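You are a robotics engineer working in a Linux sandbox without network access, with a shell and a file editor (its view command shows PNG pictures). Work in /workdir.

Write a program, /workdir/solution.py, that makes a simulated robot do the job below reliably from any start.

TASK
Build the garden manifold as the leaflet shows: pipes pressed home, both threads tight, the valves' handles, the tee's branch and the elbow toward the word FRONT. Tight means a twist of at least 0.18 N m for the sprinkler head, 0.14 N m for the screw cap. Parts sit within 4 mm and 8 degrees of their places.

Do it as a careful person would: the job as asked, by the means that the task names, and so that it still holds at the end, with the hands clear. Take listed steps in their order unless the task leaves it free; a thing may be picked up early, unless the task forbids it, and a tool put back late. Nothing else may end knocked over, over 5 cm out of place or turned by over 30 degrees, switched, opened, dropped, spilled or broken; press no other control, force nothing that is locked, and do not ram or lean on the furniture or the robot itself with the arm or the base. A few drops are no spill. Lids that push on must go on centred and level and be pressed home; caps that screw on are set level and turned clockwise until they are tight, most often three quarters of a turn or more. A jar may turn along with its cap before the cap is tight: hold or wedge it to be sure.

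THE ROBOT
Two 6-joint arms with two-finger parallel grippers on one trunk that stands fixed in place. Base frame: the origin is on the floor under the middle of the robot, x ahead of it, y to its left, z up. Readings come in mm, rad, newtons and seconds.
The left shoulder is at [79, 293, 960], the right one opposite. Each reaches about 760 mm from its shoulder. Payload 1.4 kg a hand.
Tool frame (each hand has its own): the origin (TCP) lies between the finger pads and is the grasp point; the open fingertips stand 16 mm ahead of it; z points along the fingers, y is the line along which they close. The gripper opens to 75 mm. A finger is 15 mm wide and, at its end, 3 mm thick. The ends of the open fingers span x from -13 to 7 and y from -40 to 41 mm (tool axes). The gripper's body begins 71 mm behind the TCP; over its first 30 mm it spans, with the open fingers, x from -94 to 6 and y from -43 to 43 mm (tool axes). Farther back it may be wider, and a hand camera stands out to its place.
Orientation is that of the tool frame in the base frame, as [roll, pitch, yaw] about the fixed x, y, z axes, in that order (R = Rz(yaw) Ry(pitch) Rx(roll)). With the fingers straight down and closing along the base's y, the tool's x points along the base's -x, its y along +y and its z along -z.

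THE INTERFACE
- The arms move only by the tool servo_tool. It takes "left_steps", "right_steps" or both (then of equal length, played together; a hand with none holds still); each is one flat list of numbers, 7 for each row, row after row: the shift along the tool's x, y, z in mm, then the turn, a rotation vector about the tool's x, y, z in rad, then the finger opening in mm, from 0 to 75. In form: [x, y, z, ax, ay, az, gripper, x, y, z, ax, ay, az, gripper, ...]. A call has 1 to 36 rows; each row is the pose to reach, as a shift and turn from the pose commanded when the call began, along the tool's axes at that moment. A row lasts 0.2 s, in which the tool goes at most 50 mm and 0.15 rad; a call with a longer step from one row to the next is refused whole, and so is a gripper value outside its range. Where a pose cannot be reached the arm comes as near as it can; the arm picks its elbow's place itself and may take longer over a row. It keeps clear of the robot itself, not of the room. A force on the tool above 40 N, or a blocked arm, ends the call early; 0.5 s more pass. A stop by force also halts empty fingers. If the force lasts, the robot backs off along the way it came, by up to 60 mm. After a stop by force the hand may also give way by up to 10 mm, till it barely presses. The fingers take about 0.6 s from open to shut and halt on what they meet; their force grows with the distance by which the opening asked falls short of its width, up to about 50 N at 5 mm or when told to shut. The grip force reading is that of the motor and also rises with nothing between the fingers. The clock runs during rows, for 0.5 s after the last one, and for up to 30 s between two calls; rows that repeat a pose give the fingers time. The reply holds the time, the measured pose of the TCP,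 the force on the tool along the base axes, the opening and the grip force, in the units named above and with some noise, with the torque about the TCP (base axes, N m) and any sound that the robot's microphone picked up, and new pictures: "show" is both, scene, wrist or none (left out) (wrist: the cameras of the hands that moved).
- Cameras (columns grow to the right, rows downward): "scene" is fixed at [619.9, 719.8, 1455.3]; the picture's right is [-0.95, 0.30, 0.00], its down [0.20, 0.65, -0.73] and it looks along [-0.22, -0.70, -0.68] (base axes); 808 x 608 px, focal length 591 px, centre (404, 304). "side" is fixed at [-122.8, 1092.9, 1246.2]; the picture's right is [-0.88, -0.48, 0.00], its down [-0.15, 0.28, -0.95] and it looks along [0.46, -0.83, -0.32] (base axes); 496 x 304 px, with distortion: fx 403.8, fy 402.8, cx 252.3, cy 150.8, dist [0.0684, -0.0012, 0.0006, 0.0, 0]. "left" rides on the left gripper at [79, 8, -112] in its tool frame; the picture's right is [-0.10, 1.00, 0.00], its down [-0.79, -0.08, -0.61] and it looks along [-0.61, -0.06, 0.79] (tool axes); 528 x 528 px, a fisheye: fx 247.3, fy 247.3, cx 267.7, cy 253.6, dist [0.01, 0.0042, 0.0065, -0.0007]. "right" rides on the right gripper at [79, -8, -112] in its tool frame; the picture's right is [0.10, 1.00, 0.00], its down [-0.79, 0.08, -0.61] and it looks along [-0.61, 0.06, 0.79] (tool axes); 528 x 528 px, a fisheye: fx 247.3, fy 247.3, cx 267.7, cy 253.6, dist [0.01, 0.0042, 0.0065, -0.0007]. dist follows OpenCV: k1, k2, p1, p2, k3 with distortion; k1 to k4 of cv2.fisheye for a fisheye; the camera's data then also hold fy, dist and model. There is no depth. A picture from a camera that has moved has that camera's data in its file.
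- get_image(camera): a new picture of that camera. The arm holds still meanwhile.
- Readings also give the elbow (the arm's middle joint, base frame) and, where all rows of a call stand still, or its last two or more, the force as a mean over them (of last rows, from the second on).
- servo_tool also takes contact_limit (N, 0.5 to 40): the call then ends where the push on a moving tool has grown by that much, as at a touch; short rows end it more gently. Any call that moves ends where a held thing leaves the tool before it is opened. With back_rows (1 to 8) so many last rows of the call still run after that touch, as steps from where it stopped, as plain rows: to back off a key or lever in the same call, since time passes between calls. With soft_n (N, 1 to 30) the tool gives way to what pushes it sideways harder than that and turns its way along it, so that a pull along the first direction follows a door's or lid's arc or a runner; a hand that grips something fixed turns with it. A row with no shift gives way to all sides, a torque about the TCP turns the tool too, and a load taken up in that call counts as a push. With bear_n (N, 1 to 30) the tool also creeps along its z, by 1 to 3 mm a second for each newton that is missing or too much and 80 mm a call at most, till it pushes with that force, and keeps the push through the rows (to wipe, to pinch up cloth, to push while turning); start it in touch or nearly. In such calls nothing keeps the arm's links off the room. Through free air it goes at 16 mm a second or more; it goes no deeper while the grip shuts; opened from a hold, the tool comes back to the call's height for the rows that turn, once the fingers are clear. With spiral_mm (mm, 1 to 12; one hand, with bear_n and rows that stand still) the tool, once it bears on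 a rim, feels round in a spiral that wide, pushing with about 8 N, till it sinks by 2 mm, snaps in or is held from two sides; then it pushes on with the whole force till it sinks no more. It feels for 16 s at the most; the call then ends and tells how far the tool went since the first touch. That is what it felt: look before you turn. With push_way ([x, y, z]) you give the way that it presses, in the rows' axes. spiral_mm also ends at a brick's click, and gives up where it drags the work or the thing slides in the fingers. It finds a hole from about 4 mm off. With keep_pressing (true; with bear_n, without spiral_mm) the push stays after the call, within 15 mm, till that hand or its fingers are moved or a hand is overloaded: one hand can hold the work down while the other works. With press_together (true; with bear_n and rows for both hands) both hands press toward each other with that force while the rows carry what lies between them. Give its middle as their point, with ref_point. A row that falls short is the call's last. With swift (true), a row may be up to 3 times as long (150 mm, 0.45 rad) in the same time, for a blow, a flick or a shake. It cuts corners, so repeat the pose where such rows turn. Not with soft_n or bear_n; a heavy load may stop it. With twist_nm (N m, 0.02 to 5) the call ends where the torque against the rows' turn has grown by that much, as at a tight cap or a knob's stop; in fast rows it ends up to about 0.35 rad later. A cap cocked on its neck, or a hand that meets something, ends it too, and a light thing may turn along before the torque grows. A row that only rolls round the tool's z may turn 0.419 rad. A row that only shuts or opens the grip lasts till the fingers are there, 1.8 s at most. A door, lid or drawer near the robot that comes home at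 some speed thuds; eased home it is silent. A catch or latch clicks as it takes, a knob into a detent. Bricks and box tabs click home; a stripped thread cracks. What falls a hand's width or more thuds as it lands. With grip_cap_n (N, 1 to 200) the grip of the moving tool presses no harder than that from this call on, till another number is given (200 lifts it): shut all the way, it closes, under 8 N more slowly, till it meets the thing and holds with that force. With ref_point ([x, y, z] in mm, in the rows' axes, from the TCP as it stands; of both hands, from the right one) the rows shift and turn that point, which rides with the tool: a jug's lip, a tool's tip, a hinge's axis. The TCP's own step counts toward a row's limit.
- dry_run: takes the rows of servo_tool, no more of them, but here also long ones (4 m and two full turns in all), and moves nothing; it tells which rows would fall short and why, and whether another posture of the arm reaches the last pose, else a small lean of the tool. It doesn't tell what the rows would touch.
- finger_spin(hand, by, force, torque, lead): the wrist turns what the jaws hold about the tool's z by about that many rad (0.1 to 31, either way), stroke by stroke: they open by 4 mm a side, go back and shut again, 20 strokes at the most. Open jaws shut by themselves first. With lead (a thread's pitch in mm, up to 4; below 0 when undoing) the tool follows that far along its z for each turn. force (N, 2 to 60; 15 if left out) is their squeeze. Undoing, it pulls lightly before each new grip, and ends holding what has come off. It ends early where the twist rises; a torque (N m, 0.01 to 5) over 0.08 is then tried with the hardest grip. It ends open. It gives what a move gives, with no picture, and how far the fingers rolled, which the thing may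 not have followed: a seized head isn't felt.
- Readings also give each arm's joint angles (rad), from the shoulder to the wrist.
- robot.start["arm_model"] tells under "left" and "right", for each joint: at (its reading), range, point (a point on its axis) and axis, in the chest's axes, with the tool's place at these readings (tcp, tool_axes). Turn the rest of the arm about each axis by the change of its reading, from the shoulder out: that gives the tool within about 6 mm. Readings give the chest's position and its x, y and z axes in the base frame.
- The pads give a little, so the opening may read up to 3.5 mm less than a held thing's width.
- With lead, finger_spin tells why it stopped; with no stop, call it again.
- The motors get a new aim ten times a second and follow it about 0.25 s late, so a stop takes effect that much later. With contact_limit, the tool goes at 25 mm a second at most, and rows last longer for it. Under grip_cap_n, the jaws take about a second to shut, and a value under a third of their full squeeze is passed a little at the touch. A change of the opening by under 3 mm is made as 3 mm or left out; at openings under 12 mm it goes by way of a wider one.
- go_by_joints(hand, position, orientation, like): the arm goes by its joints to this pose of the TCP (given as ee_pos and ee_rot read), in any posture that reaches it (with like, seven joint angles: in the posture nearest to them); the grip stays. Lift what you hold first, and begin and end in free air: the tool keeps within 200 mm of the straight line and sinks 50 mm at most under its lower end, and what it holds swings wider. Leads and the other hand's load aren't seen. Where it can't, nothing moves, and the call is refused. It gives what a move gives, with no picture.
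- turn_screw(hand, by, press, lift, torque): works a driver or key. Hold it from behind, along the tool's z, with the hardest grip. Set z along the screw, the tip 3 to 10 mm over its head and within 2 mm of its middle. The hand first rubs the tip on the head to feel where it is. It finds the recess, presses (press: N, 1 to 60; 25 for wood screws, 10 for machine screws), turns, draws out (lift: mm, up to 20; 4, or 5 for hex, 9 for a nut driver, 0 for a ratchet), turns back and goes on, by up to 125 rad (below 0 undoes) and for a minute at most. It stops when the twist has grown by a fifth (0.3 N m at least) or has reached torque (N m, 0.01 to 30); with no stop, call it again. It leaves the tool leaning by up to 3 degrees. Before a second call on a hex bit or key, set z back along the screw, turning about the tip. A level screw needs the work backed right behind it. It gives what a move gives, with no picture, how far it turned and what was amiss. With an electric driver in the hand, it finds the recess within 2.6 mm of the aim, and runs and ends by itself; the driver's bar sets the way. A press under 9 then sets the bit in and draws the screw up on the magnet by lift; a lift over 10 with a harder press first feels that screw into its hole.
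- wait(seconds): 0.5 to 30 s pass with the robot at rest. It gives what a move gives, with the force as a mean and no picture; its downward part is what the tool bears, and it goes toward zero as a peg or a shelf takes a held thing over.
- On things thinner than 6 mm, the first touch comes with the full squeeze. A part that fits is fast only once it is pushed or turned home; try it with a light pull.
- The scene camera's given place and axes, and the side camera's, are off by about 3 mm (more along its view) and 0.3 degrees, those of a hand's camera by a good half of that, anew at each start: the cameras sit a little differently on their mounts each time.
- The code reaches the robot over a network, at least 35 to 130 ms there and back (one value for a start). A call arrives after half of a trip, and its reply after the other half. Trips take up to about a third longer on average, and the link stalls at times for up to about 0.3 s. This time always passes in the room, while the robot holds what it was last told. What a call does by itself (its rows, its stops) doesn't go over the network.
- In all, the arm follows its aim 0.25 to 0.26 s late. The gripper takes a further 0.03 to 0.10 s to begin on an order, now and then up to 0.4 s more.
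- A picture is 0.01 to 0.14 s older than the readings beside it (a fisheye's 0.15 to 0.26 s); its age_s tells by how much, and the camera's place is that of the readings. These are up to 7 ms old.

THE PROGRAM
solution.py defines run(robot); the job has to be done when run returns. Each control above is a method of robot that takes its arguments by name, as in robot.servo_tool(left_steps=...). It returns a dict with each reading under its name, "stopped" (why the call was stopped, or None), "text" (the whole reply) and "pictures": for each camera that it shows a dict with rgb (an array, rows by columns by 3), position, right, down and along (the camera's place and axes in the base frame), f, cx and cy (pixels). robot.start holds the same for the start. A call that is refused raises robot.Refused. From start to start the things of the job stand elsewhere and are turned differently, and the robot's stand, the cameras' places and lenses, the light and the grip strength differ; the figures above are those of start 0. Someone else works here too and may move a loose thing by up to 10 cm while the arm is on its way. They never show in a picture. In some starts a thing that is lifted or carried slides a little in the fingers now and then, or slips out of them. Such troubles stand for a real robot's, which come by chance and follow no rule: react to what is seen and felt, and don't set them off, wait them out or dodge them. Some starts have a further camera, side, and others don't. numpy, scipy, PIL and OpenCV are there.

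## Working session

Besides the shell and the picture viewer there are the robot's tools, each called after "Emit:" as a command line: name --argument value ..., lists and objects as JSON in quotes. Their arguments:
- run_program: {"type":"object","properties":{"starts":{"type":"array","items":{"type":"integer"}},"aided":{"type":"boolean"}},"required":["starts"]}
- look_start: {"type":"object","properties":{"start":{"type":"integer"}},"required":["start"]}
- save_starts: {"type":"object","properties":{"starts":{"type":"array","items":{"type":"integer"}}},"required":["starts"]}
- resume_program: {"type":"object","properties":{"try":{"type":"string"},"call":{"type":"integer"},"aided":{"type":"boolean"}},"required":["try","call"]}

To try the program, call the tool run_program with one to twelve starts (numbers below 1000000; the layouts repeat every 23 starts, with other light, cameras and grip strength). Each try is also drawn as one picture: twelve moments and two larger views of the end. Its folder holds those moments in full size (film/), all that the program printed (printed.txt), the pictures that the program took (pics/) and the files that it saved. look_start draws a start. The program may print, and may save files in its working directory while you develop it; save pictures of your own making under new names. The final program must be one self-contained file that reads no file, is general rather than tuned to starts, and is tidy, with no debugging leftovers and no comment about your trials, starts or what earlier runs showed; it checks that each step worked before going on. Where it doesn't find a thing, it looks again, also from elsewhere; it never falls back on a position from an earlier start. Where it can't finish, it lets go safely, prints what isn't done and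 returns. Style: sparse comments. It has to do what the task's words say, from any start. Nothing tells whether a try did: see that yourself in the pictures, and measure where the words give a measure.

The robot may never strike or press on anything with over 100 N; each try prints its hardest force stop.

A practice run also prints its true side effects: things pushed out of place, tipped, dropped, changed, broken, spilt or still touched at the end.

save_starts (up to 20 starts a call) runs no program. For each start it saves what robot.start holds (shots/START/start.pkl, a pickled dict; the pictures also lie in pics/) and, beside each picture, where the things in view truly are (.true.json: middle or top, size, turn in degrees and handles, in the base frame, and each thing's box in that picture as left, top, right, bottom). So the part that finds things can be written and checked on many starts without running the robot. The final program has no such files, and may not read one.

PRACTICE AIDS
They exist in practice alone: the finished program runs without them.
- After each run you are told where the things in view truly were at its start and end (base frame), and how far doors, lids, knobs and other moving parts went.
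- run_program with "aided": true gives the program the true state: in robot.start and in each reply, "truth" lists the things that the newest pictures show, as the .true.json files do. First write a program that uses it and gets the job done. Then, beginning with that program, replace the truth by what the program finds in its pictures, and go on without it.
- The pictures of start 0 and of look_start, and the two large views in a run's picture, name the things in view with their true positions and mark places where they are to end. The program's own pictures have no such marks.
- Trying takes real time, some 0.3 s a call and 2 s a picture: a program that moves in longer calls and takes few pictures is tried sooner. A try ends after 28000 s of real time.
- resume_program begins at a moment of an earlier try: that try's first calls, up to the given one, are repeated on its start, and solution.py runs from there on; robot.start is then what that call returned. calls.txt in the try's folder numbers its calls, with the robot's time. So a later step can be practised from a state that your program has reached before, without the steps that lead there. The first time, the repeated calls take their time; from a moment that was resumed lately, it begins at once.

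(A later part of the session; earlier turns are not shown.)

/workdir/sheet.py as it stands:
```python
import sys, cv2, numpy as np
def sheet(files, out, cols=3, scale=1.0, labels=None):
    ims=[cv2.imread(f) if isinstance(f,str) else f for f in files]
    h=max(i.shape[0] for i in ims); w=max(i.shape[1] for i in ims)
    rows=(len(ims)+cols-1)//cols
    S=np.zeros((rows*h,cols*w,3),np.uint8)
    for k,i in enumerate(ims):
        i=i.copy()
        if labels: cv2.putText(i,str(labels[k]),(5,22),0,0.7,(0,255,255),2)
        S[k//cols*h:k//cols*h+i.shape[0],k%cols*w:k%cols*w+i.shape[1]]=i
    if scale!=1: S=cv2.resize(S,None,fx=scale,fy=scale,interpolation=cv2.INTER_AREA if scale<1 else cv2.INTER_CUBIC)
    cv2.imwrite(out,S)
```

```bash
cd /workdir; cat src/f_match.py src/g_world.py src/h_arm.py
```

```text
# ---------------------------------------------------------------- matching outlines to a picture

class Matches:
    """The picture's edges across each outline point, weighed by contrast and by the colours on both sides."""

    def __init__(self, view, outline, reach):
        self.view, self.outline = view, outline
        steps, normals = np.arange(-reach - 2.5, reach + 2.6, 0.5), outline.normals
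        self.start = view.project(outline.points())
        line = self.start[:, None] + steps[:, None] * normals[:, None]
        aside = 0.8 * normals[:, None, ::-1] * [1, -1]
        rgb = (sample(view.rgb, line + aside) + sample(view.rgb, line - aside)) / 2
        linear = 255 * (rgb / 255) ** 1.7
        slope = norm(linear[:, 2:] - linear[:, :-2])
        slope = (slope[:, 2:] + 2 * slope[:, 1:-1] + slope[:, :-2]) / 4
        before, here, after = slope[:, 1:-3], slope[:, 2:-2], slope[:, 3:-1]
        peak = (here > before) & (here >= after)
        self.offsets = steps[4:-4] + peak * 0.25 * (before - after) / np.minimum(before - 2 * here + after, -1e-6)
        light = rgb[:, 4:-4].mean(-1)
        contrast = here / (1.7 * ((light + 10) / 255) ** 0.7 * (light + 40))
        index, table = view.palette.index(rgb), view.palette.table
        own, other = outline.inner[:, None], outline.outer[:, None]
        inner = table[index[:, :-8], own]
        outer = np.where(other == UNKNOWN, 1 - 0.6 * table[index[:, 8:], own], table[index[:, 8:], other])
        self.strength = (peak * contrast ** 2 / (contrast ** 2 + 0.1 ** 2) * np.minimum(contrast / 0.6 + 0.6, 1.2)
                         * (0.08 + 0.92 * inner ** 0.4) * (0.3 + 0.7 * outer ** 0.3))

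    def residuals(self, pixels, sigma):
        """For each point at pixels: the way to its edge and the trust in that."""
        way = self.offsets - dot(pixels - self.start, self.outline.normals)[:, None]
        weights = self.strength * np.exp(-0.5 * (way / np.reshape(sigma, (-1, 1))) ** 2)
        total = weights.sum(1) + 1e-9
        return dot(weights, way) / total, total / (total + 0.15) * np.minimum(1, dot(weights, self.strength) / total)

    def support(self, body):
        """Share of the body's visible outline that the picture bears out, and that outline's length."""
        own = self.outline.owner == self.outline.among.index(body)
        length = self.outline.length * own
        trust = self.residuals(self.view.project(self.outline.points()), 1.0)[1]
        return (trust @ length) / (length.sum() + 1e-6), length.sum()


def twist_rows(view, outline):
    """Pixels of the outline's points, and how each moves across its edge for a twist about the base's origin."""
    points = outline.points()
    pixels = view.project(points + np.vstack([np.zeros(3), 0.01 * np.eye(3)])[:, None])
    G = dot(pixels[1:] - pixels[0], outline.normals).T / 0.01
    return pixels[0], np.c_[G, np.cross(points, G)]


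def about(point):
    """Turns a twist about this point into one about the base's origin."""
    A = np.eye(6)
    A[:3, 3:] = np.cross(point, np.eye(3)).T
    return A


def both_axes(T):
    return np.kron(np.eye(2), T[:3, :3])


def spread(shift, angle):
    """Covariance of a pose from its deviations in mm and degrees."""
    return np.diag(np.r_[np.broadcast_to(shift, 3), np.broadcast_to(angle, 3) * DEG] ** 2)


# ---------------------------------------------------------------- what is known of the room and the arms

class World:
    """A Kalman filter over the arms' errors and the poses of all things."""

    def __init__(self):
        self.x, self.P = np.zeros(0), np.zeros((0, 0))
        self.arms, self.bodies = {}, []

    def extend(self, mean, covariance):
        slots = len(self.x) + np.arange(len(mean))
        self.x, self.P = np.r_[self.x, mean], block_diag(self.P, covariance)
        return slots

    def put(self, body, T, covariance, holder=None):
        """Starts the body's estimate anew at T; in a hand it is kept, like the covariance, in the tool's frame."""
        if body.slots is None:
            body.slots = self.extend(np.zeros(6), covariance)
        if body not in self.bodies:
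            self.bodies.append(body)
        self.x[body.slots] = self.P[body.slots] = self.P[:, body.slots] = 0
        self.P[np.ix_(body.slots, body.slots)] = covariance
        body.holder, body.anchor, body.T = holder, inverse(holder.T) @ T if holder else T, T

    def doubt(self, body, covariance):
        self.P[np.ix_(body.slots, body.slots)] += covariance

    def refresh(self):
        for arm in self.arms.values():
            arm.T = arm.true_pose(arm.q, arm.lash)
        for body in self.bodies:
            T = nudged(body.anchor, self.x[body.slots])
            body.T = body.holder.T @ T if body.holder else T

    def sensitivity(self, body):
        """The body's twist for each change of the state."""
        S = body.holder.sensitivity() if body.holder else np.zeros((6, len(self.x)))
        if body.slots is not None:
            S[:, body.slots] = about(body.T[:3, 3]) @ (both_axes(body.holder.T) if body.holder else np.eye(6))
        return S

    def observe(self, arm, view, skip=()):
        """Fits the state to a picture; returns each body's support in it."""
        prior, hands = self.x.copy(), [other.hand_body() for other in self.arms.values()]
        own = hands[list(self.arms.values()).index(arm)]
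        among = self.bodies + hands
        view.T, view.hands = arm.camera(), hands
        wanted = [body for body in self.bodies if body not in skip and view.may_show(body)] + [own] * (arm.gap > 60)
        covariance = self.P
        for stage, floor in enumerate((2.0, 1.3, 0.9)):
            outline = Outline(view, wanted, among) if stage != 1 else outline
            outline.keep((outline.inner != ROBOT) | (outline.pixels[:, 1] < 305))
            seen = [(body, outline.owner == among.index(body)) for body in wanted]
            relative = [self.sensitivity(body) - arm.sensitivity(camera=True) for body in wanted]
            rows, sigma = twist_rows(view, outline)[1], np.zeros(len(outline.owner))
            for (body, own_points), S in zip(seen, relative):
                sigma[own_points] = dot(rows[own_points] @ (S @ covariance @ S.T), rows[own_points])
            sigma = np.clip(np.sqrt(sigma) * 0.6 ** stage, floor, 6.0 / 2 ** stage)
            matches = Matches(view, outline, np.ceil(2 * sigma.max(initial=1.5)))
            for _ in range(3):
                pixels, rows = twist_rows(view, outline)
                way, trust = matches.residuals(pixels, sigma)
                weights = trust * outline.length / 3 / np.maximum(sigma, 1) ** 2
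                H, g = np.zeros_like(self.P), np.zeros_like(self.x)
                for (body, own_points), S in zip(seen, relative):
                    J, A = rows[own_points], about(body.centre)
                    information = J.T @ (J * weights[own_points, None])
                    blunt = np.linalg.inv(np.eye(6) + information @ A @ MODEL_ERROR @ A.T)
                    H += S.T @ blunt @ information @ S
                    g += S.T @ blunt @ J.T @ (weights * way)[own_points]
                gain = np.linalg.solve(np.eye(len(g)) + self.P @ H, self.P)
                self.x = prior + gain @ (g + H @ (self.x - prior))
                self.refresh()
                view.T, own.T = arm.camera(), arm.T
        self.P = (gain + gain.T) / 2
        return {body: matches.support(body) for body in wanted}


MODEL_ERROR = spread(0.15, 0.25)


# ---------------------------------------------------------------- an arm

FRICTION = np.array([0.24, 0.70, 0.44, 0.43, 0.39, 0.36]) * DEG
BACKLASH = np.array([0.155, 0.03, 0.015, 0.005, 0.058, 0.03]) * DEG
DRIFT = spread(0.35, 0.09)
OPEN = 75.0


def read_pose(reply, hand):
    return pose(reply[hand + '_ee_pos'], Rotation.from_euler('xyz', reply[hand + '_ee_rot']).as_matrix())


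class Arm:
    """Takes and gives true poses; its errors are part of the world's state."""

    def __init__(self, robot, world, hand):
        self.robot, self.world, self.hand = robot, world, hand
        self.q = solve_joints(hand, read_pose(robot.start, hand))[0]
        self.command, self.lash = self.q.copy(), np.zeros(6)
        self.gap, self.opening = robot.start[hand + '_finger_gap'], OPEN
        self.mount = inverse(read_pose(robot.start, hand)) @ View(robot.start['pictures'][hand]).T
        self.palette, self.friction = None, FRICTION * 0.95
        # the joints' zero errors are taken to cancel at the tool where it points down
        down = solve_joints(hand, pose([380, 250 * SIDES[hand], 880]) @ FINGERS_DOWN)[0]
        tie = np.vstack([np.eye(6), -jacobian(hand, down)[:3]])
        zero = np.array([0.4, 0.7, 0.4, 3, 2.5, 3]) * DEG
        slots = world.extend(tie @ [0, 0.5 * DEG, 0, 0, 0, 0], tie * zero ** 2 @ tie.T + np.diag([0] * 6 + [16] * 3))
        self.zero, self.base = slots[:6], slots[6:]
        self.sag = world.extend(np.array([0, 1.5, 1, 1.7, 2.4, 0]) * DEG, np.diag(np.array([0, 1, 1, 0.5, 0.5, 0]) * DEG) ** 2)
        self.drift = world.extend(np.zeros(6), DRIFT)
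        self.seat = world.extend(np.zeros(6), spread((1.3, 1.3, 2.3), 0.18))
        self.T = self.true_pose(self.q, self.lash)
        world.arms[hand] = self

    def levers(self, q):
        """The hand's lever about each joint, in metres."""
        frames = links(self.hand, q)
        mass = (frames[6] @ [-44, 0, -90, 1])[..., :3]
        return np.stack([dot(frame[..., :3, k], np.cross(mass - frame[..., :3, 3], -UP))
                         for frame, k in zip(frames, JOINT_AXES)], -1) / 1000

    def errors(self, q, lash):
        return self.world.x[self.zero] + self.world.x[self.sag] * self.levers(q) - BACKLASH * lash

    def true_pose(self, q, lash):
        x = self.world.x
        return nudged(shifted(links(self.hand, q + self.errors(q, lash))[6], x[self.base]), x[self.drift])

    def joints(self, T):
        """Readings at which the tool truly is at T, and the margin to the arm's limits."""
        x = self.world.x
        undone = pose(T[..., :3, 3] - x[self.base] - x[self.drift[:3]],
                      Rotation.from_rotvec(-x[self.drift[3:]]).as_matrix() @ T[..., :3, :3])
        q, margin = solve_joints(self.hand, undone)
        q = q - self.errors(q - x[self.zero], 0)
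        inside = np.minimum(np.minimum(q - JOINT_LOW, JOINT_HIGH - q).min(-1), q[..., 2] - FOREARM_BEND - 0.2)
        return q, np.minimum(margin + 0.03, inside)

    def camera(self, T=None):
        step = self.world.x[self.seat]
        return (self.T if T is None else T) @ self.mount @ nudged(np.eye(4), step)

    def sensitivity(self, camera=False):
        S, A = np.zeros((6, len(self.world.x))), about(self.T[:3, 3])
        J = A @ jacobian(self.hand, self.q + self.world.x[self.zero])
        S[:, self.zero], S[:, self.sag], S[:3, self.base], S[:, self.drift] = J, J * self.levers(self.q), np.eye(3), A
        if camera:
            T = self.camera()
            S[:, self.seat] = about(T[:3, 3]) @ both_axes(T)
        return S

    def hand_body(self):
        return Body('hand', gripper(round(self.gap)), self.T, self)

    def note(self, reply, passed=()):
        """Takes in the readings after a call that led through the joint angles passed."""
        q, world = solve_joints(self.hand, read_pose(reply, self.hand))[0], self.world
        path = np.diff(np.vstack([self.q, *passed, q]), axis=0)
        for step in path:
            self.lash = np.clip(self.lash + step / (0.1 * DEG), -1, 1)
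        kept = np.exp(-(np.abs(path).sum(0) @ [500, 500, 400, 200, 150, 100]) / 80)
        world.x[self.drift] *= kept
        world.P[self.drift] *= kept
        world.P[:, self.drift] *= kept
        world.P[np.ix_(self.drift, self.drift)] += (1 - kept ** 2) * DRIFT
        self.q, self.gap = q, reply[self.hand + '_finger_gap']
        self.force = np.array(reply[self.hand + '_wrist_force'])
        self.torque = np.array(reply[self.hand + '_wrist_torque'])
        self.grip = reply[self.hand + '_grasp_force']
        world.refresh()

    def view(self, picture):
        view = View(picture)
        view.T = self.camera()
        view.palette = self.palette = self.palette or Palette(view)
        return view

    def send(self, commands, opening=None, **options):
        """One call through these commanded joint angles."""
        self.opening = self.opening if opening is None else opening
        steps = inverse(links(self.hand, self.command)[6]) @ links(self.hand, commands)[6]
        rows = np.c_[steps[:, :3, 3], Rotation.from_matrix(steps[:, :3, :3]).as_rotvec(), [self.opening] * len(steps)]
        self.command = commands[-1]
        return self.robot.servo_tool(**{self.hand + '_steps': np.round(rows, 5).ravel().tolist()}, **options)

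    def commands(self, path, pace):
        """Rows along a path of joint angles, each ahead of it by the joints' friction."""
        rows, start, way = [], self.q, np.clip((self.command - self.q) / self.friction, -1, 1)
        for end in path:
            step = offset(*links(self.hand, np.array([end, start]))[6])
            turned = np.abs(end - start).max()
            count = int(max(norm(step[:3]) / pace, max(norm(step[3:]), turned) / 0.1)) + 1
            way = np.where(np.abs(end - start) > 0.015 * DEG, np.sign(end - start), way)
            rows += list(np.linspace(start, end, count + 1)[1:] + self.friction * way)
            start = end
        return np.array(rows), way

    def follow(self, path, pace=30.0, look=False, **options):
        """Moves through free air along a path of joint angles."""
        before, (rows, way) = self.q, self.commands(path, pace)
        rows = np.vstack([rows] + [rows[-1]] * (3 if look else 1))
        chunks = np.array_split(rows, (len(rows) + 35) // 36)
        for chunk in chunks:
            reply = self.send(chunk, **options, **({'show': 'wrist'} if look and chunk is chunks[-1] else {}))
            if reply['stopped'] or 'out of reach' in reply['text']:
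                self.note(reply)
                self.command = self.q
                return reply
        self.note(reply, path[:-1])
        moved = (self.q - (path[-2] if len(path) > 1 else before)) * way > 0.06 * DEG
        self.command = self.q + self.friction * np.where(moved, way, np.clip((self.command - self.q) / self.friction, -1, 1))
        if look:
            self.support = self.world.observe(self, self.view(reply['pictures'][self.hand]))
        return reply

    def line(self, *poses):
        """Joint angles along straight lines through the poses."""
        points, start = [], self.T
        for T in poses:
            step = offset(T, start)
            count = int(max(norm(step[:3]) / 12, norm(step[3:]) / 0.06)) + 1
            points += [nudged(start, step * k / count) for k in range(1, count + 1)]
            start = T
        return self.joints(np.array(points))[0]

    def go(self, *poses, **options):
        return self.follow(self.line(*poses), **options)

    def hold(self, opening=None, rows=2, look=False, **options):
        reply = self.send(np.array([self.command] * rows), opening, **options, **({'show': 'wrist'} if look else {}))
        self.note(reply)
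        if look:
            self.support = self.world.observe(self, self.view(reply['pictures'][self.hand]))
        return reply
```

```bash
cd /workdir; cat harness.py x_common.py x2.py x3.py dv2.py mk.sh dev.py
```

```text
import pickle,hashlib,glob,os,time,traceback
np.set_printoptions(precision=2,suppress=True,linewidth=170)
def _strip(r):
    r=dict(r)
    if r.get('pictures'): r['pictures']={c:{**p,'rgb':hashlib.md5(np.ascontiguousarray(p['rgb']).tobytes()).hexdigest()} for c,p in r['pictures'].items()}
    return r
def load_tape(folder):
    log=pickle.load(open(folder+'/tape.pkl','rb')); files={}
    for d in {folder}|set(log[0][1].get('from',[])):
        if not os.path.exists(d+'/hash.pkl'): pickle.dump({hashlib.md5(np.ascontiguousarray(cv2.imread(f)[:,:,::-1]).tobytes()).hexdigest():os.path.abspath(f) for f in glob.glob(d+'/pics/*.png')},open(d+'/hash.pkl','wb'))
        files.update(pickle.load(open(d+'/hash.pkl','rb')))
    return log,files
def _fill(r,files):
    r=dict(r)
    if r.get('pictures'): r['pictures']={c:{**p,'rgb':np.ascontiguousarray(cv2.imread(files[p['rgb']])[:,:,::-1])} for c,p in r['pictures'].items()}
    return r
class TapeEnd(BaseException): pass
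class Tape:
    def __init__(self,robot,replay=None,upto=10**9):
        self.robot=robot; self.old=[]; self.Refused=robot.Refused if robot else type('Refused',(Exception,),{}); self.truth={}
        if replay:
            log,self.files=load_tape(replay); self.old=log[:upto+1]; self.start=_fill(log[0][2],self.files)
            self.log=[('start',{'from':[replay]+log[0][1].get('from',[])},log[0][2])]
        else: self.start=robot.start; self.log=[('start',{},_strip(robot.start))]
        self.see(self.start)
    def see(self,r):
        self.last=r
        for t in r.get('truth') or []: self.truth[t['name']]=t
    @property
    def n(self): return len(self.log)-1
    def __getattr__(self,name):
        if name.startswith('_'): raise AttributeError(name)
        def call(**args):
            if len(self.log)<len(self.old):
                e=self.old[len(self.log)]; self.log.append(e)
                if e[0]!=name: print('TAPE MISMATCH',self.n,e[0],name)
                if isinstance(e[2],str): raise self.Refused(e[2])
                r=_fill(e[2],self.files)
            elif self.robot is None: raise TapeEnd()
            else:
                try: r=getattr(self.robot,name)(**args)
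                except self.Refused as x: self.log.append((name,args,str(x))); raise
                self.log.append((name,args,_strip(r)))
            self.see(r); return r
        return call
    def save(self):
        if self.robot: pickle.dump(self.log,open('tape.pkl','wb'))
def said(r): return ' | '.join(l for l in r['text'].split('\n') if 'joints allow' not in l and not l.startswith(('left_','right_','clock','chest','truth','[','{',' ')))[:400]
NAMES={'manifold header':'header','threaded adaptor':'adaptor','rubber washer':'washer','blue-handled stop valve':'blue valve','red-handled stop valve':'red valve','banded tee':'tee','spout elbow':'elbow'}
def truth_pose(t):
    R=turn(2,t['yaw']*DEG); shape=SHAPES[NAMES.get(t['name'],t['name'])]
    if 60<t['tilt']<120: R=R@turn(1,t['tilt']*DEG)
    if t['tilt']>170: R=R@turn(0,np.pi)
    return shifted(R,np.array(t['centre'])-apply(R,shape.centre))
def aim_coarse(W,a,v):
    o=Outline(v,W.bodies,W.bodies+[a.hand_body()])
    im=cv2.GaussianBlur(np.log(v.rgb+25),(0,0),1.0); gx,gy=cv2.Sobel(im,cv2.CV_32F,1,0)/8,cv2.Sobel(im,cv2.CV_32F,0,1)/8
    p,q,c=(gx*gx).sum(2),(gx*gy).sum(2),(gy*gy).sum(2); m=np.sqrt(p+c); sat=m/(m+.08)
    E=cv2.GaussianBlur(np.dstack([(p-c)/(p+c+1e-9)*sat,2*q/(p+c+1e-9)*sat]),(0,0),2)
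    k=np.random.default_rng(0).permutation(len(o.normals))[:500]; n=o.normals[k]; f=np.c_[n[:,0]**2-n[:,1]**2,2*n[:,0]*n[:,1]]*o.length[k,None]
    P=o.points()[k]; T0=v.T; p0=v.project(P); J=np.stack([(v.project(P,nudged(T0,np.r_[0,0,0,e*.02]))-v.project(P,nudged(T0,np.r_[0,0,0,-e*.02])))/.04 for e in np.eye(3)],-1)
    g=np.arange(-8,8.01)*DEG; G=np.stack(np.meshgrid(g,g,g),-1).reshape(-1,3); G=G[norm(G)<=8.8*DEG]
    y=G[(sample(E,p0+np.einsum('nij,wj->wni',J,G))*f).sum((1,2)).argmax()]
    S=a.sensitivity(True)[3:]; K=W.P@S.T@np.linalg.inv(S@W.P@S.T+np.eye(3)*(1*DEG)**2); W.x+=K@y; W.P-=K@S@W.P; W.refresh(); v.T=a.camera()
def boot(robot):
    W=World(); A={h:Arm(robot,W,h) for h in SIDES}; R={}; TR=list(robot.start['truth'])
    for h,a in A.items():
        a.follow([a.joints(pose([370,330*SIDES[h],1000])@leaning(0,10*DEG))[0]]); R[h]=a.hold(rows=1,show='wrist'); TR+=R[h]['truth']
    for t in TR:
        n=NAMES.get(t['name'],t['name'])
        if n in SHAPES and not any(b.name==n and norm(b.centre-t['centre'])<10 for b in W.bodies):
            b=Body(n,SHAPES[n],truth_pose(t)); b.t=t
            if t['tilt']<6: W.put(b,b.T,spread((1.5,1.5,.3),(.3,.3,1)) if n=='header' else spread((1.5,1.5,.5),(1,1,3)))
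    get=lambda n:[b for b in W.bodies if b.name==n]
    w=get('washer')[0]; lp=get('long pipe')
    T=pose([*w.T[:2,3],720])@turn(2,w.t['yaw']*DEG)@pose([54.55,88.15,0]); W.put(Body('fittings board',SHAPES['fittings board'],T),T,spread((2,2,.2),(.1,.1,1)))
    T=pose([*(lp[0].T[:2,3]+lp[1].T[:2,3])/2,720])@turn(2,lp[0].t['yaw']*DEG)@pose([0,-77.5,0]); W.put(Body('pipe board',SHAPES['pipe board'],T),T,spread((2,2,.2),(.1,.1,1)))
    for h,a in A.items():
        v=a.view(R[h]['pictures'][h]); aim_coarse(W,a,v); W.observe(a,v)
    x,y=w.T[:2,3]; px,py=x+90,y+637; hx,hy=get('header')[0].T[:2,3]
    for h,G in (('left',[(px-15,py+80,925,-10,20),(px-15,py-80,925,10,20),(hx-30,hy+140,930,-15,25),(330,380,1000,0,10)]),('right',[(x+72,y-145,905,10,20),(x+72,y+35,905,-10,20),(hx-30,hy-140,930,15,25),(330,-380,1000,0,10)])):
        for g in G:
            T=pose(g[:3])@leaning(g[3]*DEG,g[4]*DEG)
            while A[h].joints(T)[1]<.05: T=T@turn(1,-.05)
            A[h].follow([A[h].joints(T)[0]],look=True)
    return W,A,get
def bearing(a,p): d=p-shoulder(a.hand); return np.arctan2(d[1],d[0])
def servo(a,fn,tol=.7,tries=5,say=True):
    for k in range(tries):
        r=a.go(fn(),look=True); e=offset(a.T,fn())
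        if say: print('  servo',a.robot.n,e[:3],e[3:]/DEG,r['stopped'] or '',' '.join('%s:%d'%(b.name[:4],u*100) for b,(u,n) in a.support.items() if b.holder or b.name=='header'))
        if norm(e[:2])<tol and abs(e[2])<2*tol and norm(e[3:])<1*DEG: break
def pick(W,a,b,height,heading,tilt,opening=45,lift=50,**kw):
    G=lambda: pose(apply(b.T,[0,0,height]))@leaning(heading,tilt)
    pre=lambda d: G()@pose([0,0,-d])
    a.go(shifted(a.T,[0,0,max(0,940-a.T[2,3])]),opening=opening); a.follow([a.joints(shifted(pre(35),[0,0,60]))[0]]); a.go(pre(35),look=True); servo(a,G,1.0,3)
    r=a.hold(0,rows=1,**kw); r=a.hold(0,rows=2); print('gripped',a.robot.n,a.gap,a.grip,a.force)
    M=np.linalg.inv(about(apply(inverse(a.T),b.T[:3,3]))); W.put(b,b.T,M@spread((1,.7,1),(1.5,2,1.5))@M.T,a)
    g0=inverse(a.T)@b.T; a.go(shifted(a.T,[0,0,lift]),pace=12,look=True); e=offset(inverse(a.T)@b.T,g0); print('lifted',a.robot.n,a.gap,a.force,e[:3],e[3:]/DEG,a.support.get(b))
def carry_pose(a,b,T,heading):
    """tool pose that has b at T, spun about its axis to the heading"""
    X=T@inverse(b.T)@a.T; y=X[:3,1]; h=np.arctan2(-y[0],y[1]); return T@turn(2,heading-h)@inverse(b.T)@a.T
def release(W,a,b,opening=45):
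    a.hold(opening,rows=1); W.put(b,b.T,spread((1,1,2),2))
def run(robot):
    robot=Tape(robot,*RESUME)
    try: main(robot)
    except Exception: traceback.print_exc()
    robot.save()
GIVE=1/np.array([80,80,80,11,11,11.])+1/450
def push(a,q,F,rows=5,look=False,M=(0,0,0),**kw):
    tau=jacobian(a.hand,q).T@np.r_[np.array(F)/1000,M]; c=q+GIVE*tau
    r=a.send(np.vstack([np.linspace(a.command,c,rows-1)[1:],c,c,c]),**kw,**({'show':'wrist'} if look else {})); a.note(r)
    if r['stopped']: a.command=a.q
    a.mean=np.array(r.get(a.hand+'_mean force',a.force))
    if look:
        a.world.P[np.ix_(a.drift,a.drift)]+=spread(2,.5); a.support=a.world.observe(a,a.view(r['pictures'][a.hand]))
    return r
def tru(robot,*names): return [(t['name'][:6],t['centre'],t['foot_top_z'],t['yaw'],t['tilt']) for t in robot.last['truth'] if NAMES.get(t['name'],t['name']) in names]
def loaded(a,q,F,M=(0,0,0)): return q+GIVE*(jacobian(a.hand,q).T@np.r_[np.array(F)/1000,M])
def pulse(a,q,F,up=5,stay=3,**kw):
    c=loaded(a,q,F); n=max(up,int(norm(offset(*links(a.hand,np.array([c,q]))[6])[:3])/32)+1)
    r=a.send(np.vstack([np.linspace(a.command,c,n+1)[1:],[c]*stay,np.linspace(c,loaded(a,q,unit(F)*2),n+1)[1:]]),**kw); a.note(r)
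    if r['stopped']: a.command=a.q
    return r
def min_tilt(a,p,heading,margin=.12):
    for t in range(0,80,2):
        if a.joints(pose(p)@leaning(heading,t*DEG))[1]>margin and a.joints(pose(p+[0,0,30])@leaning(heading,t*DEG))[1]>.05: return t*DEG
RESUME=()
def main(robot):
    W,A,get=boot(robot); a=A['left']; H=get('header')[0]; k=0 if H.T[1,0]<0 else 3; b=sorted(get('long pipe'),key=lambda b:b.T[0,3])[0]
    S=lambda z: H.T@pose([OUTLETS[k],0,SOCKET_TOP+z]); tilt=45*DEG
    pick(W,a,b,100,bearing(a,b.T[:3,3]),tilt,lift=130)
    hd=bearing(a,S(0)[:3,3]); a.follow([a.joints(carry_pose(a,b,S(60),hd))[0]],look=True)
    rel=lambda:(inverse(S(0))@b.T)[:3,3]
    for t in range(5):
        servo(a,lambda: carry_pose(a,b,S(3),hd),1.0,say=False); p=rel(); a.go(shifted(a.T,[0,0,-4-p[2]]),pace=2,look=True); print('enter',p,rel(),a.force,a.torque)
        if rel()[2]<-2.2: break
        a.go(shifted(a.T,[0,0,5]))
    a.go(shifted(a.T,[0,0,-21-rel()[2]]),pace=3,look=True); print('in',rel(),a.force); q0=a.q
    for F in range(6,44,3):
        r=pulse(a,q0,[0,0,-F])
        if said(r): print(F,round(norm(offset(*links('left',np.array([loaded(a,q0,[0,0,-F]),q0]))[6])[:3])),(loaded(a,q0,[0,0,-F])-q0)[3]/DEG,said(r)[:90])
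        if r['stopped']: break
    a.hold(45,rows=3); a.command=a.q; W.put(b,b.T,spread((1,1,3),2)); a.go(a.T@pose([0,0,-40]),look=True); print('end',rel())
RESUME=()
def main(robot):
    W,A,get=boot(robot); a=A['right']; H=get('header')[0]; b=get('screw cap')[0]
    S=lambda z: H.T@pose([OUTLETS[4],0,93.1+z]); hd=bearing(a,S(0)[:3,3]); tilt=max(min_tilt(a,S(20)[:3,3],hd+d) for d in (-.6,0,.6)); print('tilt',tilt/DEG)
    pick(W,a,b,20,bearing(a,b.T[:3,3]),tilt,opening=50,lift=130)
    a.follow([a.joints(carry_pose(a,b,S(40),hd+.6))[0]],look=True)
    rel=lambda:(inverse(S(0))@b.T)[:3,3]
    servo(a,lambda: carry_pose(a,b,S(3),hd+.6),.8); p=rel(); a.go(shifted(a.T,[0,0,-5-p[2]]),pace=2,look=True); print('enter',p,rel(),a.force,a.torque,said(robot.last))
    r=push(a,a.q,[0,0,-3],look=True); print('lean',rel(),a.mean,said(r),tru(robot,'screw cap'))
    for stroke in range(9):
        T0=a.T; c=S(0)[:3,3]; c[:2]=b.T[:2,3]
        for k in range(1,5):
            Ts=np.array([pose(c)@turn(2,-.3*(k-1+u))@pose(-c)@T0 for u in (.25,.5,.75,1,1,1)]); q=a.joints(Ts)[0]; way=np.sign(q[3]-q[0])
            r=a.send(np.array([loaded(a,x,[0,0,-3])+a.friction*way*[1,0,0,0,1,1] for x in q])); a.note(r)
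            lag=offset(Ts[-1],a.T); print(stroke,k,'z',rel(),'lag %.1f'%(lag[5]/DEG),r['right_mean force'],a.torque,said(r))
            if r['stopped']: a.command=a.q
            if abs(a.torque[2])>.45: break
        tight=abs(a.torque[2])>.45
        r=push(a,a.q,[0,0,-1]); a.hold(46,rows=2); a.command=a.q; W.put(b,b.T,spread((1,1,2),2)); W.doubt(H,spread((1,1,.1),(.2,.2,.3)))
        G=lambda h:pose(apply(b.T,[0,0,20]))@leaning(h,tilt)
        a.go(G(hd),G(hd+.6),look=True); print('regrip',rel(),tru(robot,'screw cap','header'))
        if tight: break
        servo(a,lambda:G(hd+.6),1,2,say=False); a.hold(0,rows=2); W.put(b,b.T,spread(1,1.5),a)
    a.go(a.T@pose([0,0,-40]),look=True); print('end',rel())
from dev import *
NAMES={'manifold header':'header','threaded adaptor':'adaptor','rubber washer':'washer','blue-handled stop valve':'blue valve','red-handled stop valve':'red valve','banded tee':'tee','spout elbow':'elbow'}
def merge_truth(truths):
    T=[]
    for tr in truths:
        for t in tr:
            if not any(u['name']==NAMES.get(t['name'],t['name']) and norm(np.array(u['centre'])-t['centre'])<10 for u in T): T.append({**t,'name':NAMES.get(t['name'],t['name'])})
    return [t for t in T if t['name'] in SHAPES]
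def truth_pose(t):
    R=turn(2,t['yaw']*DEG); shape=SHAPES[t['name']]
    if 60<t['tilt']<120: R=R@turn(1,t['tilt']*DEG)
    if t['tilt']>170: R=R@turn(0,np.pi)
    return shifted(R,np.array(t['centre'])-apply(R,shape.centre))
def truth_bodies(truths,stubs=True):
    B=[]
    for t in merge_truth(truths):
        b=Body(t['name'],SHAPES[t['name']],truth_pose(t)); b.t=t; b.ok=t['tilt']<6 or (t['tilt']==90 and 'pipe' in t['name']); B.append(b)
    w=[b for b in B if b.name=='washer']; lp=[b for b in B if b.name=='long pipe']
    def add(n,T,ok=True): b=Body(n,SHAPES[n],T); b.ok=ok; b.t=None; B.append(b)
    if w: add('fittings board',pose([*w[0].T[:2,3],720])@turn(2,w[0].t['yaw']*DEG)@pose([54.55,88.15,0]))
    if len(lp)==2:
        P=pose([*(lp[0].T[:2,3]+lp[1].T[:2,3])/2,720])@turn(2,lp[0].t['yaw']*DEG)
        add('pipe board',P@pose([0,-77.5,0]))
        if stubs:
            for xy in ((-32,-109.5),(32,-142.5)): add('stub pipe',P@pose([*xy,9]),False)
    return B
def draw(view,o=None,scale=2,col=(0,255,0),im=None):
    if im is None: im=cv2.resize((255*(view.rgb/255)**.75).astype(np.uint8)[:,:,::-1],None,fx=scale,fy=scale,interpolation=cv2.INTER_CUBIC)
    if o is not None:
        for p,n in zip(view.project(o.points()),o.normals):
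            t=np.array([n[1],-n[0]])*.9
            a,b=[tuple((((p+k*t+.5)*scale-.5)*16).round().astype(int)) for k in (-1,1)]
            cv2.line(im,a,b,col,1,cv2.LINE_AA,4)
    return im
def survey_logs():
    return {int(f.split('start')[1].split('/')[0]):pickle.load(open(f,'rb')) for f in sorted(glob.glob('/workdir/runs/00[89]_start*/log.pkl'))}
#!/bin/bash
# mk.sh experiment.py : solution.py = src + experiment
cat src/*.py > solution.py; for f in "$@"; do echo >> solution.py; echo >> solution.py; cat $f >> solution.py; done
python -c "import ast;ast.parse(open('solution.py').read())"
import glob,pickle,json,sys,time,os
for f in sorted(glob.glob('/workdir/src/*.py')): exec(compile(open(f).read(),f,'exec'))
np.set_printoptions(precision=2,suppress=True,linewidth=170)
from sheet import sheet
```

View /workdir/start0/pics/000_scene.png

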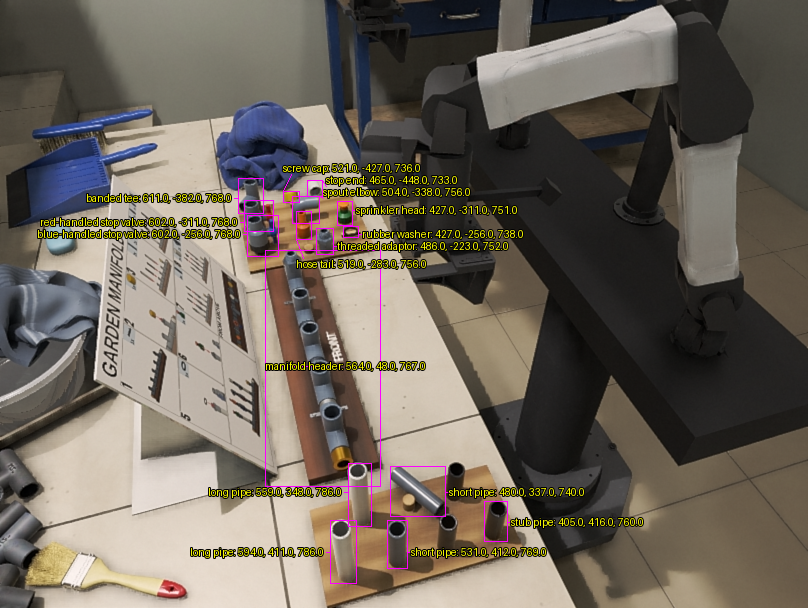

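```bash
cd /workdir; ./mk.sh harness.py x_common.py x3.py; ls runs | tail -5; ls v | head -50
```

```text
013_start54
013_start56
013_start59
013_start60
013_start63
004_start28.png
004_start28_0.png
004_start28_1.png
004_start28_10.png
004_start28_11.png
004_start28_2.png
004_start28_3.png
004_start28_4.png
004_start28_5.png
004_start28_6.png
004_start28_7.png
004_start28_8.png
004_start28_9.png
004_start30.png
004_start30_0.png
004_start30_1.png
004_start30_10.png
004_start30_11.png
004_start30_2.png
004_start30_3.png
004_start30_4.png
004_start30_5.png
004_start30_6.png
004_start30_7.png
004_start30_8.png
004_start30_9.png
a.png
b.png
c.png
left.png
right.png
s0.png
s12.png
s18.png
s6.png
```

Emit:
run_program --starts '[55,60]' --aided true

```text
start 55: the program ran to its end; ended at 242 s after 115 calls; force stops 0; side effects: drain cap is still touched; picture: runs/014_start55/film.png
truly, at the start (base frame, mm): manifold header middle [499.0, -37.0, 767.0], turned -93.0 degrees; threaded adaptor middle [438.0, -327.0, 752.0], turned -46.0 degrees; rubber washer middle [377.0, -356.0, 738.0], turned -90.0 degrees; blue-handled stop valve middle [552.0, -356.0, 768.0], turned -90.0 degrees; red-handled stop valve middle [552.0, -411.0, 768.0], turned -90.0 degrees; banded tee middle [548.0, -466.0, 768.0], turned -90.0 degrees; hose tail middle [469.0, -383.0, 756.0], turned -90.0 degrees; spout elbow middle [454.0, -438.0, 756.0], turned -90.0 degrees; stop end middle [325.0, -291.0, 734.0], turned -124.0 degrees; long pipe middle [559.0, 312.0, 786.0], turned -90.0 degrees; short pipe middle [496.0, 312.0, 769.0], turned -90.0 degrees; short pipe middle [463.0, 248.0, 769.0], turned -90.0 degrees; long pipe middle [526.0, 248.0, 786.0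], turned -90.0 degrees; sprinkler head middle [377.0, -411.0, 751.0], turned -90.0 degrees; screw cap middle [391.0, -492.0, 738.0], turned 29.0 degrees; stub pipe middle [370.0, 312.0, 760.0], turned -90.0 degrees
truly, at the end (base frame, mm): manifold header middle [501.0, -43.0, 781.0], turned -92.0 degrees; threaded adaptor middle [438.0, -327.0, 752.0], turned -46.0 degrees; rubber washer middle [377.0, -356.0, 738.0], turned -90.0 degrees; blue-handled stop valve middle [552.0, -356.0, 768.0], turned -90.0 degrees; red-handled stop valve middle [552.0, -411.0, 768.0], turned -90.0 degrees; banded tee middle [548.0, -466.0, 768.0], turned -90.0 degrees; hose tail middle [469.0, -383.0, 756.0], turned -90.0 degrees; spout elbow middle [454.0, -438.0, 756.0], turned -90.0 degrees; stop end middle [325.0, -291.0, 734.0], turned -124.0 degrees; long pipe middle [559.0, 312.0, 786.0], turned -90.0 degrees; short pipe middle [496.0, 312.0, 769.0], turned -90.0 degrees; short pipe middle [463.0, 248.0, 769.0], turned -90.0 degrees; long pipe middle [526.0, 248.0, 786.0], turned -90.0 degrees; sprinkler head middle [377.0, -411.0, 751.0], turned -90.0 degrees; screw cap middle [495.0, -210.0, 838.0], turned -146.0 degrees; stub pipe middle [370.0, 312.0, 760.0], turned -90.0 degrees
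 4 z [-0.98  0.39 -7.92] lag -0.9 [0.63, -1.01, 2.04] [ 0.21 -0.1   0.05] 
regrip [ 0.56  0.39 -7.73] [('manifo', [500.0, -37.0, 767.0], [720.0, 813.0], -92.0, 0), ('screw ', [493.0, -207.0, 815.0], [806.0, 825.0], -167.0, 0)]
4 1 z [-0.32 -0.17 -8.43] lag -1.2 [-1.15, -1.2, 1.04] [0.03 0.06 0.03] 
4 2 z [-0.34 -0.51 -8.62] lag -0.9 [-0.68, -1.1, 1.4] [0.15 0.09 0.01] 
4 3 z [-0.51 -0.45 -8.52] lag -1.1 [0.13, -0.97, 3.47] [ 0.05 -0.04  0.08] 
4 4 z [ 0.11 -0.63 -8.86] lag -1.3 [1.1, 0.0, 3.84] [ 0.14 -0.16  0.01] 
regrip [ 0.75 -0.26 -7.69] [('manifo', [500.0, -37.0, 767.0], [720.0, 813.0], -93.0, 0), ('screw ', [492.0, -207.0, 815.0], [805.0, 824.0], 125.0, 0)]
5 1 z [ 0.24 -0.94 -8.45] lag -0.9 [-2.57, -1.24, 1.38] [ 0.21 -0.05 -0.02] 
5 2 z [ 0.08 -0.96 -8.63] lag -0.9 [-2.36, -0.03, 1.4] [0.   0.05 0.02] 
5 3 z [-0.29 -0.55 -8.74] lag -0.7 [-1.17, -0.52, 1.09] [ 0.17 -0.16  0.05] 
5 4 z [-0.5  -0.31 -9.06] lag -0.7 [3.01, 0.36, 3.69] [0.11 0.08 0.01] 
regrip [ 0.55 -0.25 -7.85] [('manifo', [500.0, -37.0, 767.0], [720.0, 813.0], -93.0, 0), ('screw ', [493.0, -207.0, 815.0], [805.0, 824.0], 57.0, 0)]
6 1 z [-0.16 -0.24 -8.61] lag -0.6 [-1.42, -1.06, 1.92] [-0.01 -0.03  0.03] 
6 2 z [-0.48 -0.56 -8.76] lag -0.5 [-2.36, -0.63, 0.71] [-0.01 -0.01  0.07] 
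6 3 z [-0.8  -0.06 -8.86] lag -0.7 [1.39, -0.04, 4.23] [ 0.12 -0.14  0.04] 
6 4 z [-0.58 -0.21 -9.21] lag -0.8 [2.4, 0.31, 3.69] [-0.06 -0.07  0.05] 
regrip [ 0.5  -0.05 -8.21] [('manifo', [500.0, -37.0, 767.0], [720.0, 813.0], -93.0, 0), ('screw ', [493.0, -207.0, 814.0], [805.0, 824.0], -10.0, 0)]
7 1 z [-1.11 -0.79 -9.04] lag -0.5 [-0.08, -0.85, 1.21] [0.16 0.2  0.07] 
7 2 z [-1.06 -0.34 -9.23] lag -0.6 [0.74, -0.37, 3.55] [0.08 0.08 0.05] 
7 3 z [-1.28 -0.01 -9.67] lag -0.2 [-1.0, -0.47, 1.42] [0.07 0.01 0.04] 
7 4 z [-1.51  0.55 -9.66] lag -0.7 [0.46, -0.09, 3.18] [ 0.22 -0.18  0.02] 
regrip [ 0.46  0.29 -8.68] [('manifo', [501.0, -37.0, 767.0], [720.0, 813.0], -92.0, 0), ('screw ', [494.0, -207.0, 814.0], [804.0, 823.0], -79.0, 0)]
8 1 z [-0.58 -0.04 -9.34] lag -0.9 [-0.2, -1.09, 3.0] [0.16 0.18 0.01] 
8 2 z [-0.11 -0.01 -9.48] lag -0.6 [-2.38, -1.08, 1.44] [-0.13 -0.12  0.  ] 
8 3 z [-0.31  0.03 -9.4 ] lag -0.8 [-0.49, -0.56, 2.11] [-0.01 -0.03  0.04] 
8 4 z [-0.52  0.05 -9.67] lag -0.8 [3.65, 0.99, 4.55] [-0.25  0.15  0.04] 
regrip [ 0.4   0.2  -9.49] [('manifo', [501.0, -37.0, 767.0], [720.0, 813.0], -92.0, 0), ('screw ', [494.0, -207.0, 814.0], [804.0, 823.0], -146.0, 0)]
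end [ 3.47  0.46 15.71]

start 60: the program ran to its end; ended at 231 s after 112 calls; force stops 0; side effects: drain cap is still touched; picture: runs/014_start60/film.png
truly, at the start (base frame, mm): manifold header middle [520.0, -40.0, 767.0], turned -90.0 degrees; threaded adaptor middle [414.0, -252.0, 743.0], turned -154.0 degrees; rubber washer middle [377.0, -356.0, 738.0], turned -90.0 degrees; blue-handled stop valve middle [552.0, -356.0, 768.0], turned -90.0 degrees; red-handled stop valve middle [552.0, -411.0, 768.0], turned -90.0 degrees; banded tee middle [548.0, -466.0, 768.0], turned -90.0 degrees; hose tail middle [491.0, -366.0, 756.0], turned -20.0 degrees; spout elbow middle [454.0, -438.0, 756.0], turned -90.0 degrees; stop end middle [430.0, -484.0, 744.0], turned -94.0 degrees; long pipe middle [541.0, 325.0, 786.0], turned -84.0 degrees; short pipe middle [478.0, 318.0, 769.0], turned -84.0 degrees; short pipe middle [451.0, 251.0, 769.0], turned -84.0 degrees; long pipe middle [514.0, 258.0, 786.0], turned -84.0 degrees; sprinkler head middle [377.0, -411.0, 751.0], turned -90.0 degrees; screw cap middle [365.0, -504.0, 738.0], turned 60.0 degrees; stub pipe middle [352.0, 306.0, 760.0], turned -84.0 degrees
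truly, at the end (base frame, mm): manifold header middle [522.0, -43.0, 780.0], turned -90.0 degrees; threaded adaptor middle [414.0, -252.0, 743.0], turned -154.0 degrees; rubber washer middle [377.0, -356.0, 738.0], turned -90.0 degrees; blue-handled stop valve middle [552.0, -356.0, 768.0], turned -90.0 degrees; red-handled stop valve middle [552.0, -411.0, 768.0], turned -90.0 degrees; banded tee middle [548.0, -466.0, 768.0], turned -90.0 degrees; hose tail middle [491.0, -366.0, 756.0], turned -20.0 degrees; spout elbow middle [454.0, -438.0, 756.0], turned -90.0 degrees; stop end middle [430.0, -484.0, 744.0], turned -94.0 degrees; long pipe middle [541.0, 325.0, 786.0], turned -84.0 degrees; short pipe middle [478.0, 318.0, 769.0], turned -84.0 degrees; short pipe middle [451.0, 251.0, 769.0], turned -84.0 degrees; long pipe middle [514.0, 258.0, 786.0], turned -84.0 degrees; sprinkler head middle [377.0, -411.0, 751.0], turned -90.0 degrees; screw cap middle [525.0, -210.0, 835.0], turned -111.0 degrees; stub pipe middle [352.0, 306.0, 760.0], turned -84.0 degrees
 lag -1.2 [1.23, -0.67, 2.02] [ 0.18 -0.18  0.06] 
regrip [ 0.47  0.25 -7.8 ] [('manifo', [520.0, -41.0, 767.0], [720.0, 813.0], -90.0, 0), ('screw ', [521.0, -211.0, 815.0], [806.0, 825.0], -131.0, 0)]
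4 1 z [-0.5  -0.08 -8.23] lag -0.6 [-4.54, -1.13, 0.37] [-0.15 -0.17  0.05] 
4 2 z [-0.75 -0.21 -8.34] lag -0.9 [-2.68, -0.98, 0.78] [0.   0.02 0.04] 
4 3 z [-0.84  0.1  -8.66] lag -0.7 [2.37, 0.15, 4.08] [-0.2  -0.07  0.04] 
4 4 z [-1.26 -0.91 -9.25] lag -0.3 [1.03, 0.59, 3.17] [-0.21  0.06  0.07] 
regrip [ 0.45 -0.02 -7.86] [('manifo', [520.0, -41.0, 767.0], [720.0, 813.0], -90.0, 0), ('screw ', [521.0, -211.0, 815.0], [805.0, 824.0], 162.0, 0)]
5 1 z [-1.1   0.1  -8.59] lag -0.7 [-2.53, -1.11, 0.7] [0.11 0.07 0.04] 
5 2 z [-1.46  0.31 -8.63] lag -0.5 [-1.37, -1.05, 1.14] [-0.02  0.07  0.04] 
5 3 z [-0.99  1.3  -8.48] lag -0.6 [-0.18, -0.45, 1.23] [ 0.11 -0.05 -0.01] 
5 4 z [-1.1   1.05 -8.79] lag -0.6 [0.48, -0.3, 1.15] [ 0.15 -0.15  0.06] 
regrip [ 0.35  0.5  -8.63] [('manifo', [521.0, -41.0, 767.0], [720.0, 813.0], -90.0, 0), ('screw ', [521.0, -211.0, 815.0], [805.0, 824.0], 93.0, 0)]
6 1 z [-1.42 -0.56 -9.21] lag -0.6 [-2.33, -1.69, 0.38] [0.15 0.09 0.03] 
6 2 z [-1.4  -0.37 -9.35] lag -0.6 [-0.09, -1.02, 1.85] [0.14 0.   0.02] 
6 3 z [-0.98  0.07 -9.46] lag -0.6 [2.46, -0.65, 3.0] [-0.03  0.19  0.06] 
6 4 z [-1.22 -0.51 -9.82] lag -0.5 [1.01, -0.44, 2.61] [ 0.02 -0.02  0.1 ] 
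regrip [ 0.7   0.24 -8.68] [('manifo', [521.0, -41.0, 767.0], [720.0, 813.0], -90.0, 0), ('screw ', [521.0, -211.0, 814.0], [805.0, 824.0], 25.0, 0)]
7 1 z [-0.02  0.08 -9.12] lag -0.4 [-2.56, -0.76, 1.83] [ 0.02 -0.01  0.02] 
7 2 z [-0.15 -0.13 -9.24] lag -0.6 [-3.33, -0.46, 1.55] [-0.02  0.    0.04] 
7 3 z [-0.25  0.19 -9.58] lag -0.6 [3.07, 0.47, 4.6] [-0.02  0.1   0.03] 
7 4 z [-0.39  0.12 -9.57] lag -0.6 [2.84, 1.12, 4.97] [-0.04  0.05  0.02] 
regrip [ 0.6   0.14 -9.42] [('manifo', [521.0, -41.0, 767.0], [720.0, 813.0], -90.0, 0), ('screw ', [521.0, -211.0, 814.0], [804.0, 823.0], -43.0, 0)]
8 1 z [  0.26  -0.63 -10.22] lag -0.5 [-2.35, -0.57, 2.41] [ 0.08 -0.17  0.02] 
8 2 z [  0.06   0.04 -10.1 ] lag -0.5 [1.95, -0.33, 3.02] [0.01 0.05 0.01] 
8 3 z [  0.13  -0.38 -10.51] lag -0.8 [-0.72, -0.41, 1.66] [-0.05 -0.12  0.08] 
8 4 z [  0.17  -0.72 -10.54] lag -0.5 [3.51, 0.45, 4.42] [-0.18  0.21  0.04] 
regrip [ 0.74 -0.26 -9.23] [('manifo', [521.0, -41.0, 767.0], [720.0, 813.0], -90.0, 0), ('screw ', [521.0, -211.0, 814.0], [804.0, 823.0], -111.0, 0)]
end [-0.69  2.66 12.05]
```

```bash
cd /workdir; head -32 runs/014_start55/printed.txt | cut -c1-200; grep -h "heard" runs/014_start*/printed.txt | head; python - <<'E'
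from sheet import sheet
import glob
fs=sorted(glob.glob('runs/014_start55/pics/*right.png'))
print(len(fs))
import cv2,numpy as np
ims=[cv2.imread(f) for f in (fs[9],fs[12],fs[-2],fs[-1])]
cv2.imwrite('v/a.png',np.vstack([np.hstack(ims[:2]),np.hstack(ims[2:])]))
E
```

```text
tilt 0.0
  servo 16 [0.42 0.62 0.33] [ 0.1  -0.18 -0.05]  head:59
gripped 18 30.9 49.8 [ 1.6 -0.8  1.6]
lifted 19 30.9 [-0.2  0.4 -0.1] [ 0.44  0.26 -1.11] [-0.03 -0.06 -0.  ] (np.float64(0.5487380684598658), np.float64(177.36840196384517))
  servo 21 [ 2.07 -1.85  2.01] [-0.11 -0.04  0.09]  head:54 scre:54
  servo 22 [-0.58 -0.99 -2.03] [ 0.09  0.15 -0.38]  head:53 scre:57
  servo 23 [-1.45 -1.59 -0.57] [-0.12  0.18  0.14]  head:53 scre:48
  servo 24 [-1.57 -0.92 -0.68] [-0.06  0.02 -0.29]  head:52 scre:49
  servo 25 [2.39 1.   3.24] [ 0.52 -0.6   0.03]  head:57 scre:54
enter [-1.27  2.47  6.27] [-0.32  4.89  0.4 ] [1.  0.1 5.7] [0.06 0.05 0.  ] 
lean [-0.41  4.69  0.63] [2.58 0.67 6.17]  [('screw ', [496.0, -207.0, 823.0], [813.0, 833.0], 105.0, 1)]
0 1 z [-0.45  1.92 -0.36] lag -0.3 [-3.05, -0.6, 2.3] [0.   0.03 0.02] 
0 2 z [-0.5  -0.01 -6.12] lag -1.1 [0.43, -0.04, 2.37] [0.02 0.03 0.02] 
0 3 z [-0.94  0.02 -6.24] lag -1.2 [0.27, -1.06, 3.89] [ 0.33 -0.13  0.06] 
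0 4 z [-1.37 -0.08 -6.65] lag -1.1 [2.31, -0.65, 4.19] [0.1  0.01 0.04] 
regrip [ 0.24 -0.42 -5.81] [('manifo', [500.0, -37.0, 767.0], [720.0, 813.0], -93.0, 0), ('screw ', [492.0, -206.0, 816.0], [807.0, 826.0], 37.0, 0)]
1 1 z [-0.93 -0.69 -6.69] lag -0.5 [0.4, -0.49, 3.05] [0.06 0.07 0.06] 
1 2 z [-0.98 -0.58 -6.72] lag -0.7 [-2.95, -0.85, 1.77] [ 0.21 -0.18  0.04] 
1 3 z [-1.34  0.45 -6.67] lag -0.5 [1.95, 0.62, 4.3] [ 0.02 -0.01  0.04] 
1 4 z [-1.44  0.52 -7.3 ] lag -0.8 [2.13, 1.09, 4.61] [ 0.   -0.09  0.02] 
regrip [ 0.14 -0.02 -6.62] [('manifo', [500.0, -37.0, 767.0], [720.0, 813.0], -93.0, 0), ('screw ', [492.0, -207.0, 816.0], [806.0, 825.0], -31.0, 0)]
2 1 z [-0.75 -0.58 -7.02] lag -0.2 [-2.31, -0.31, 1.27] [0.02 0.02 0.07] 
2 2 z [-0.83 -0.35 -7.06] lag -0.3 [-2.29, 0.15, 1.29] [0.02 0.01 0.07] 
2 3 z [-1.15 -0.01 -7.08] lag -0.5 [-0.51, 0.19, 1.35] [ 0.2  -0.16  0.03] 
2 4 z [-0.86  0.38 -7.38] lag -0.5 [2.65, 1.1, 3.46] [-0.1   0.04  0.05] 
regrip [ 0.45  0.27 -7.06] [('manifo', [500.0, -37.0, 767.0], [720.0, 813.0], -93.0, 0), ('screw ', [492.0, -207.0, 816.0], [806.0, 825.0], -100.0, 0)]
3 1 z [-1.53 -0.21 -7.54] lag -0.8 [-1.4, -1.15, 0.93] [ 0.2  -0.11  0.03] 
3 2 z [-1.   -0.03 -7.48] lag -0.7 [-1.54, -1.33, 0.45] [0.16 0.05 0.05] 
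3 3 z [-0.66  0.26 -7.61] lag -1.2 [1.15, -0.18, 2.98] [ 0.07 -0.05  0.06] 
3 4 z [-0.98  0.39 -7.92] lag -0.9 [0.63, -1.01, 2.04] [ 0.21 -0.1   0.05] 
regrip [ 0.56  0.39 -7.73] [('manifo', [500.0, -37.0, 767.0], [720.0, 813.0], -92.0, 0), ('screw ', [493.0, -207.0, 815.0], [806.0, 825.0], -167.0, 0)]
4 1 z [-0.32 -0.17 -8.43] lag -1.2 [-1.15, -1.2, 1.04] [0.03 0.06 0.03] 
42
```

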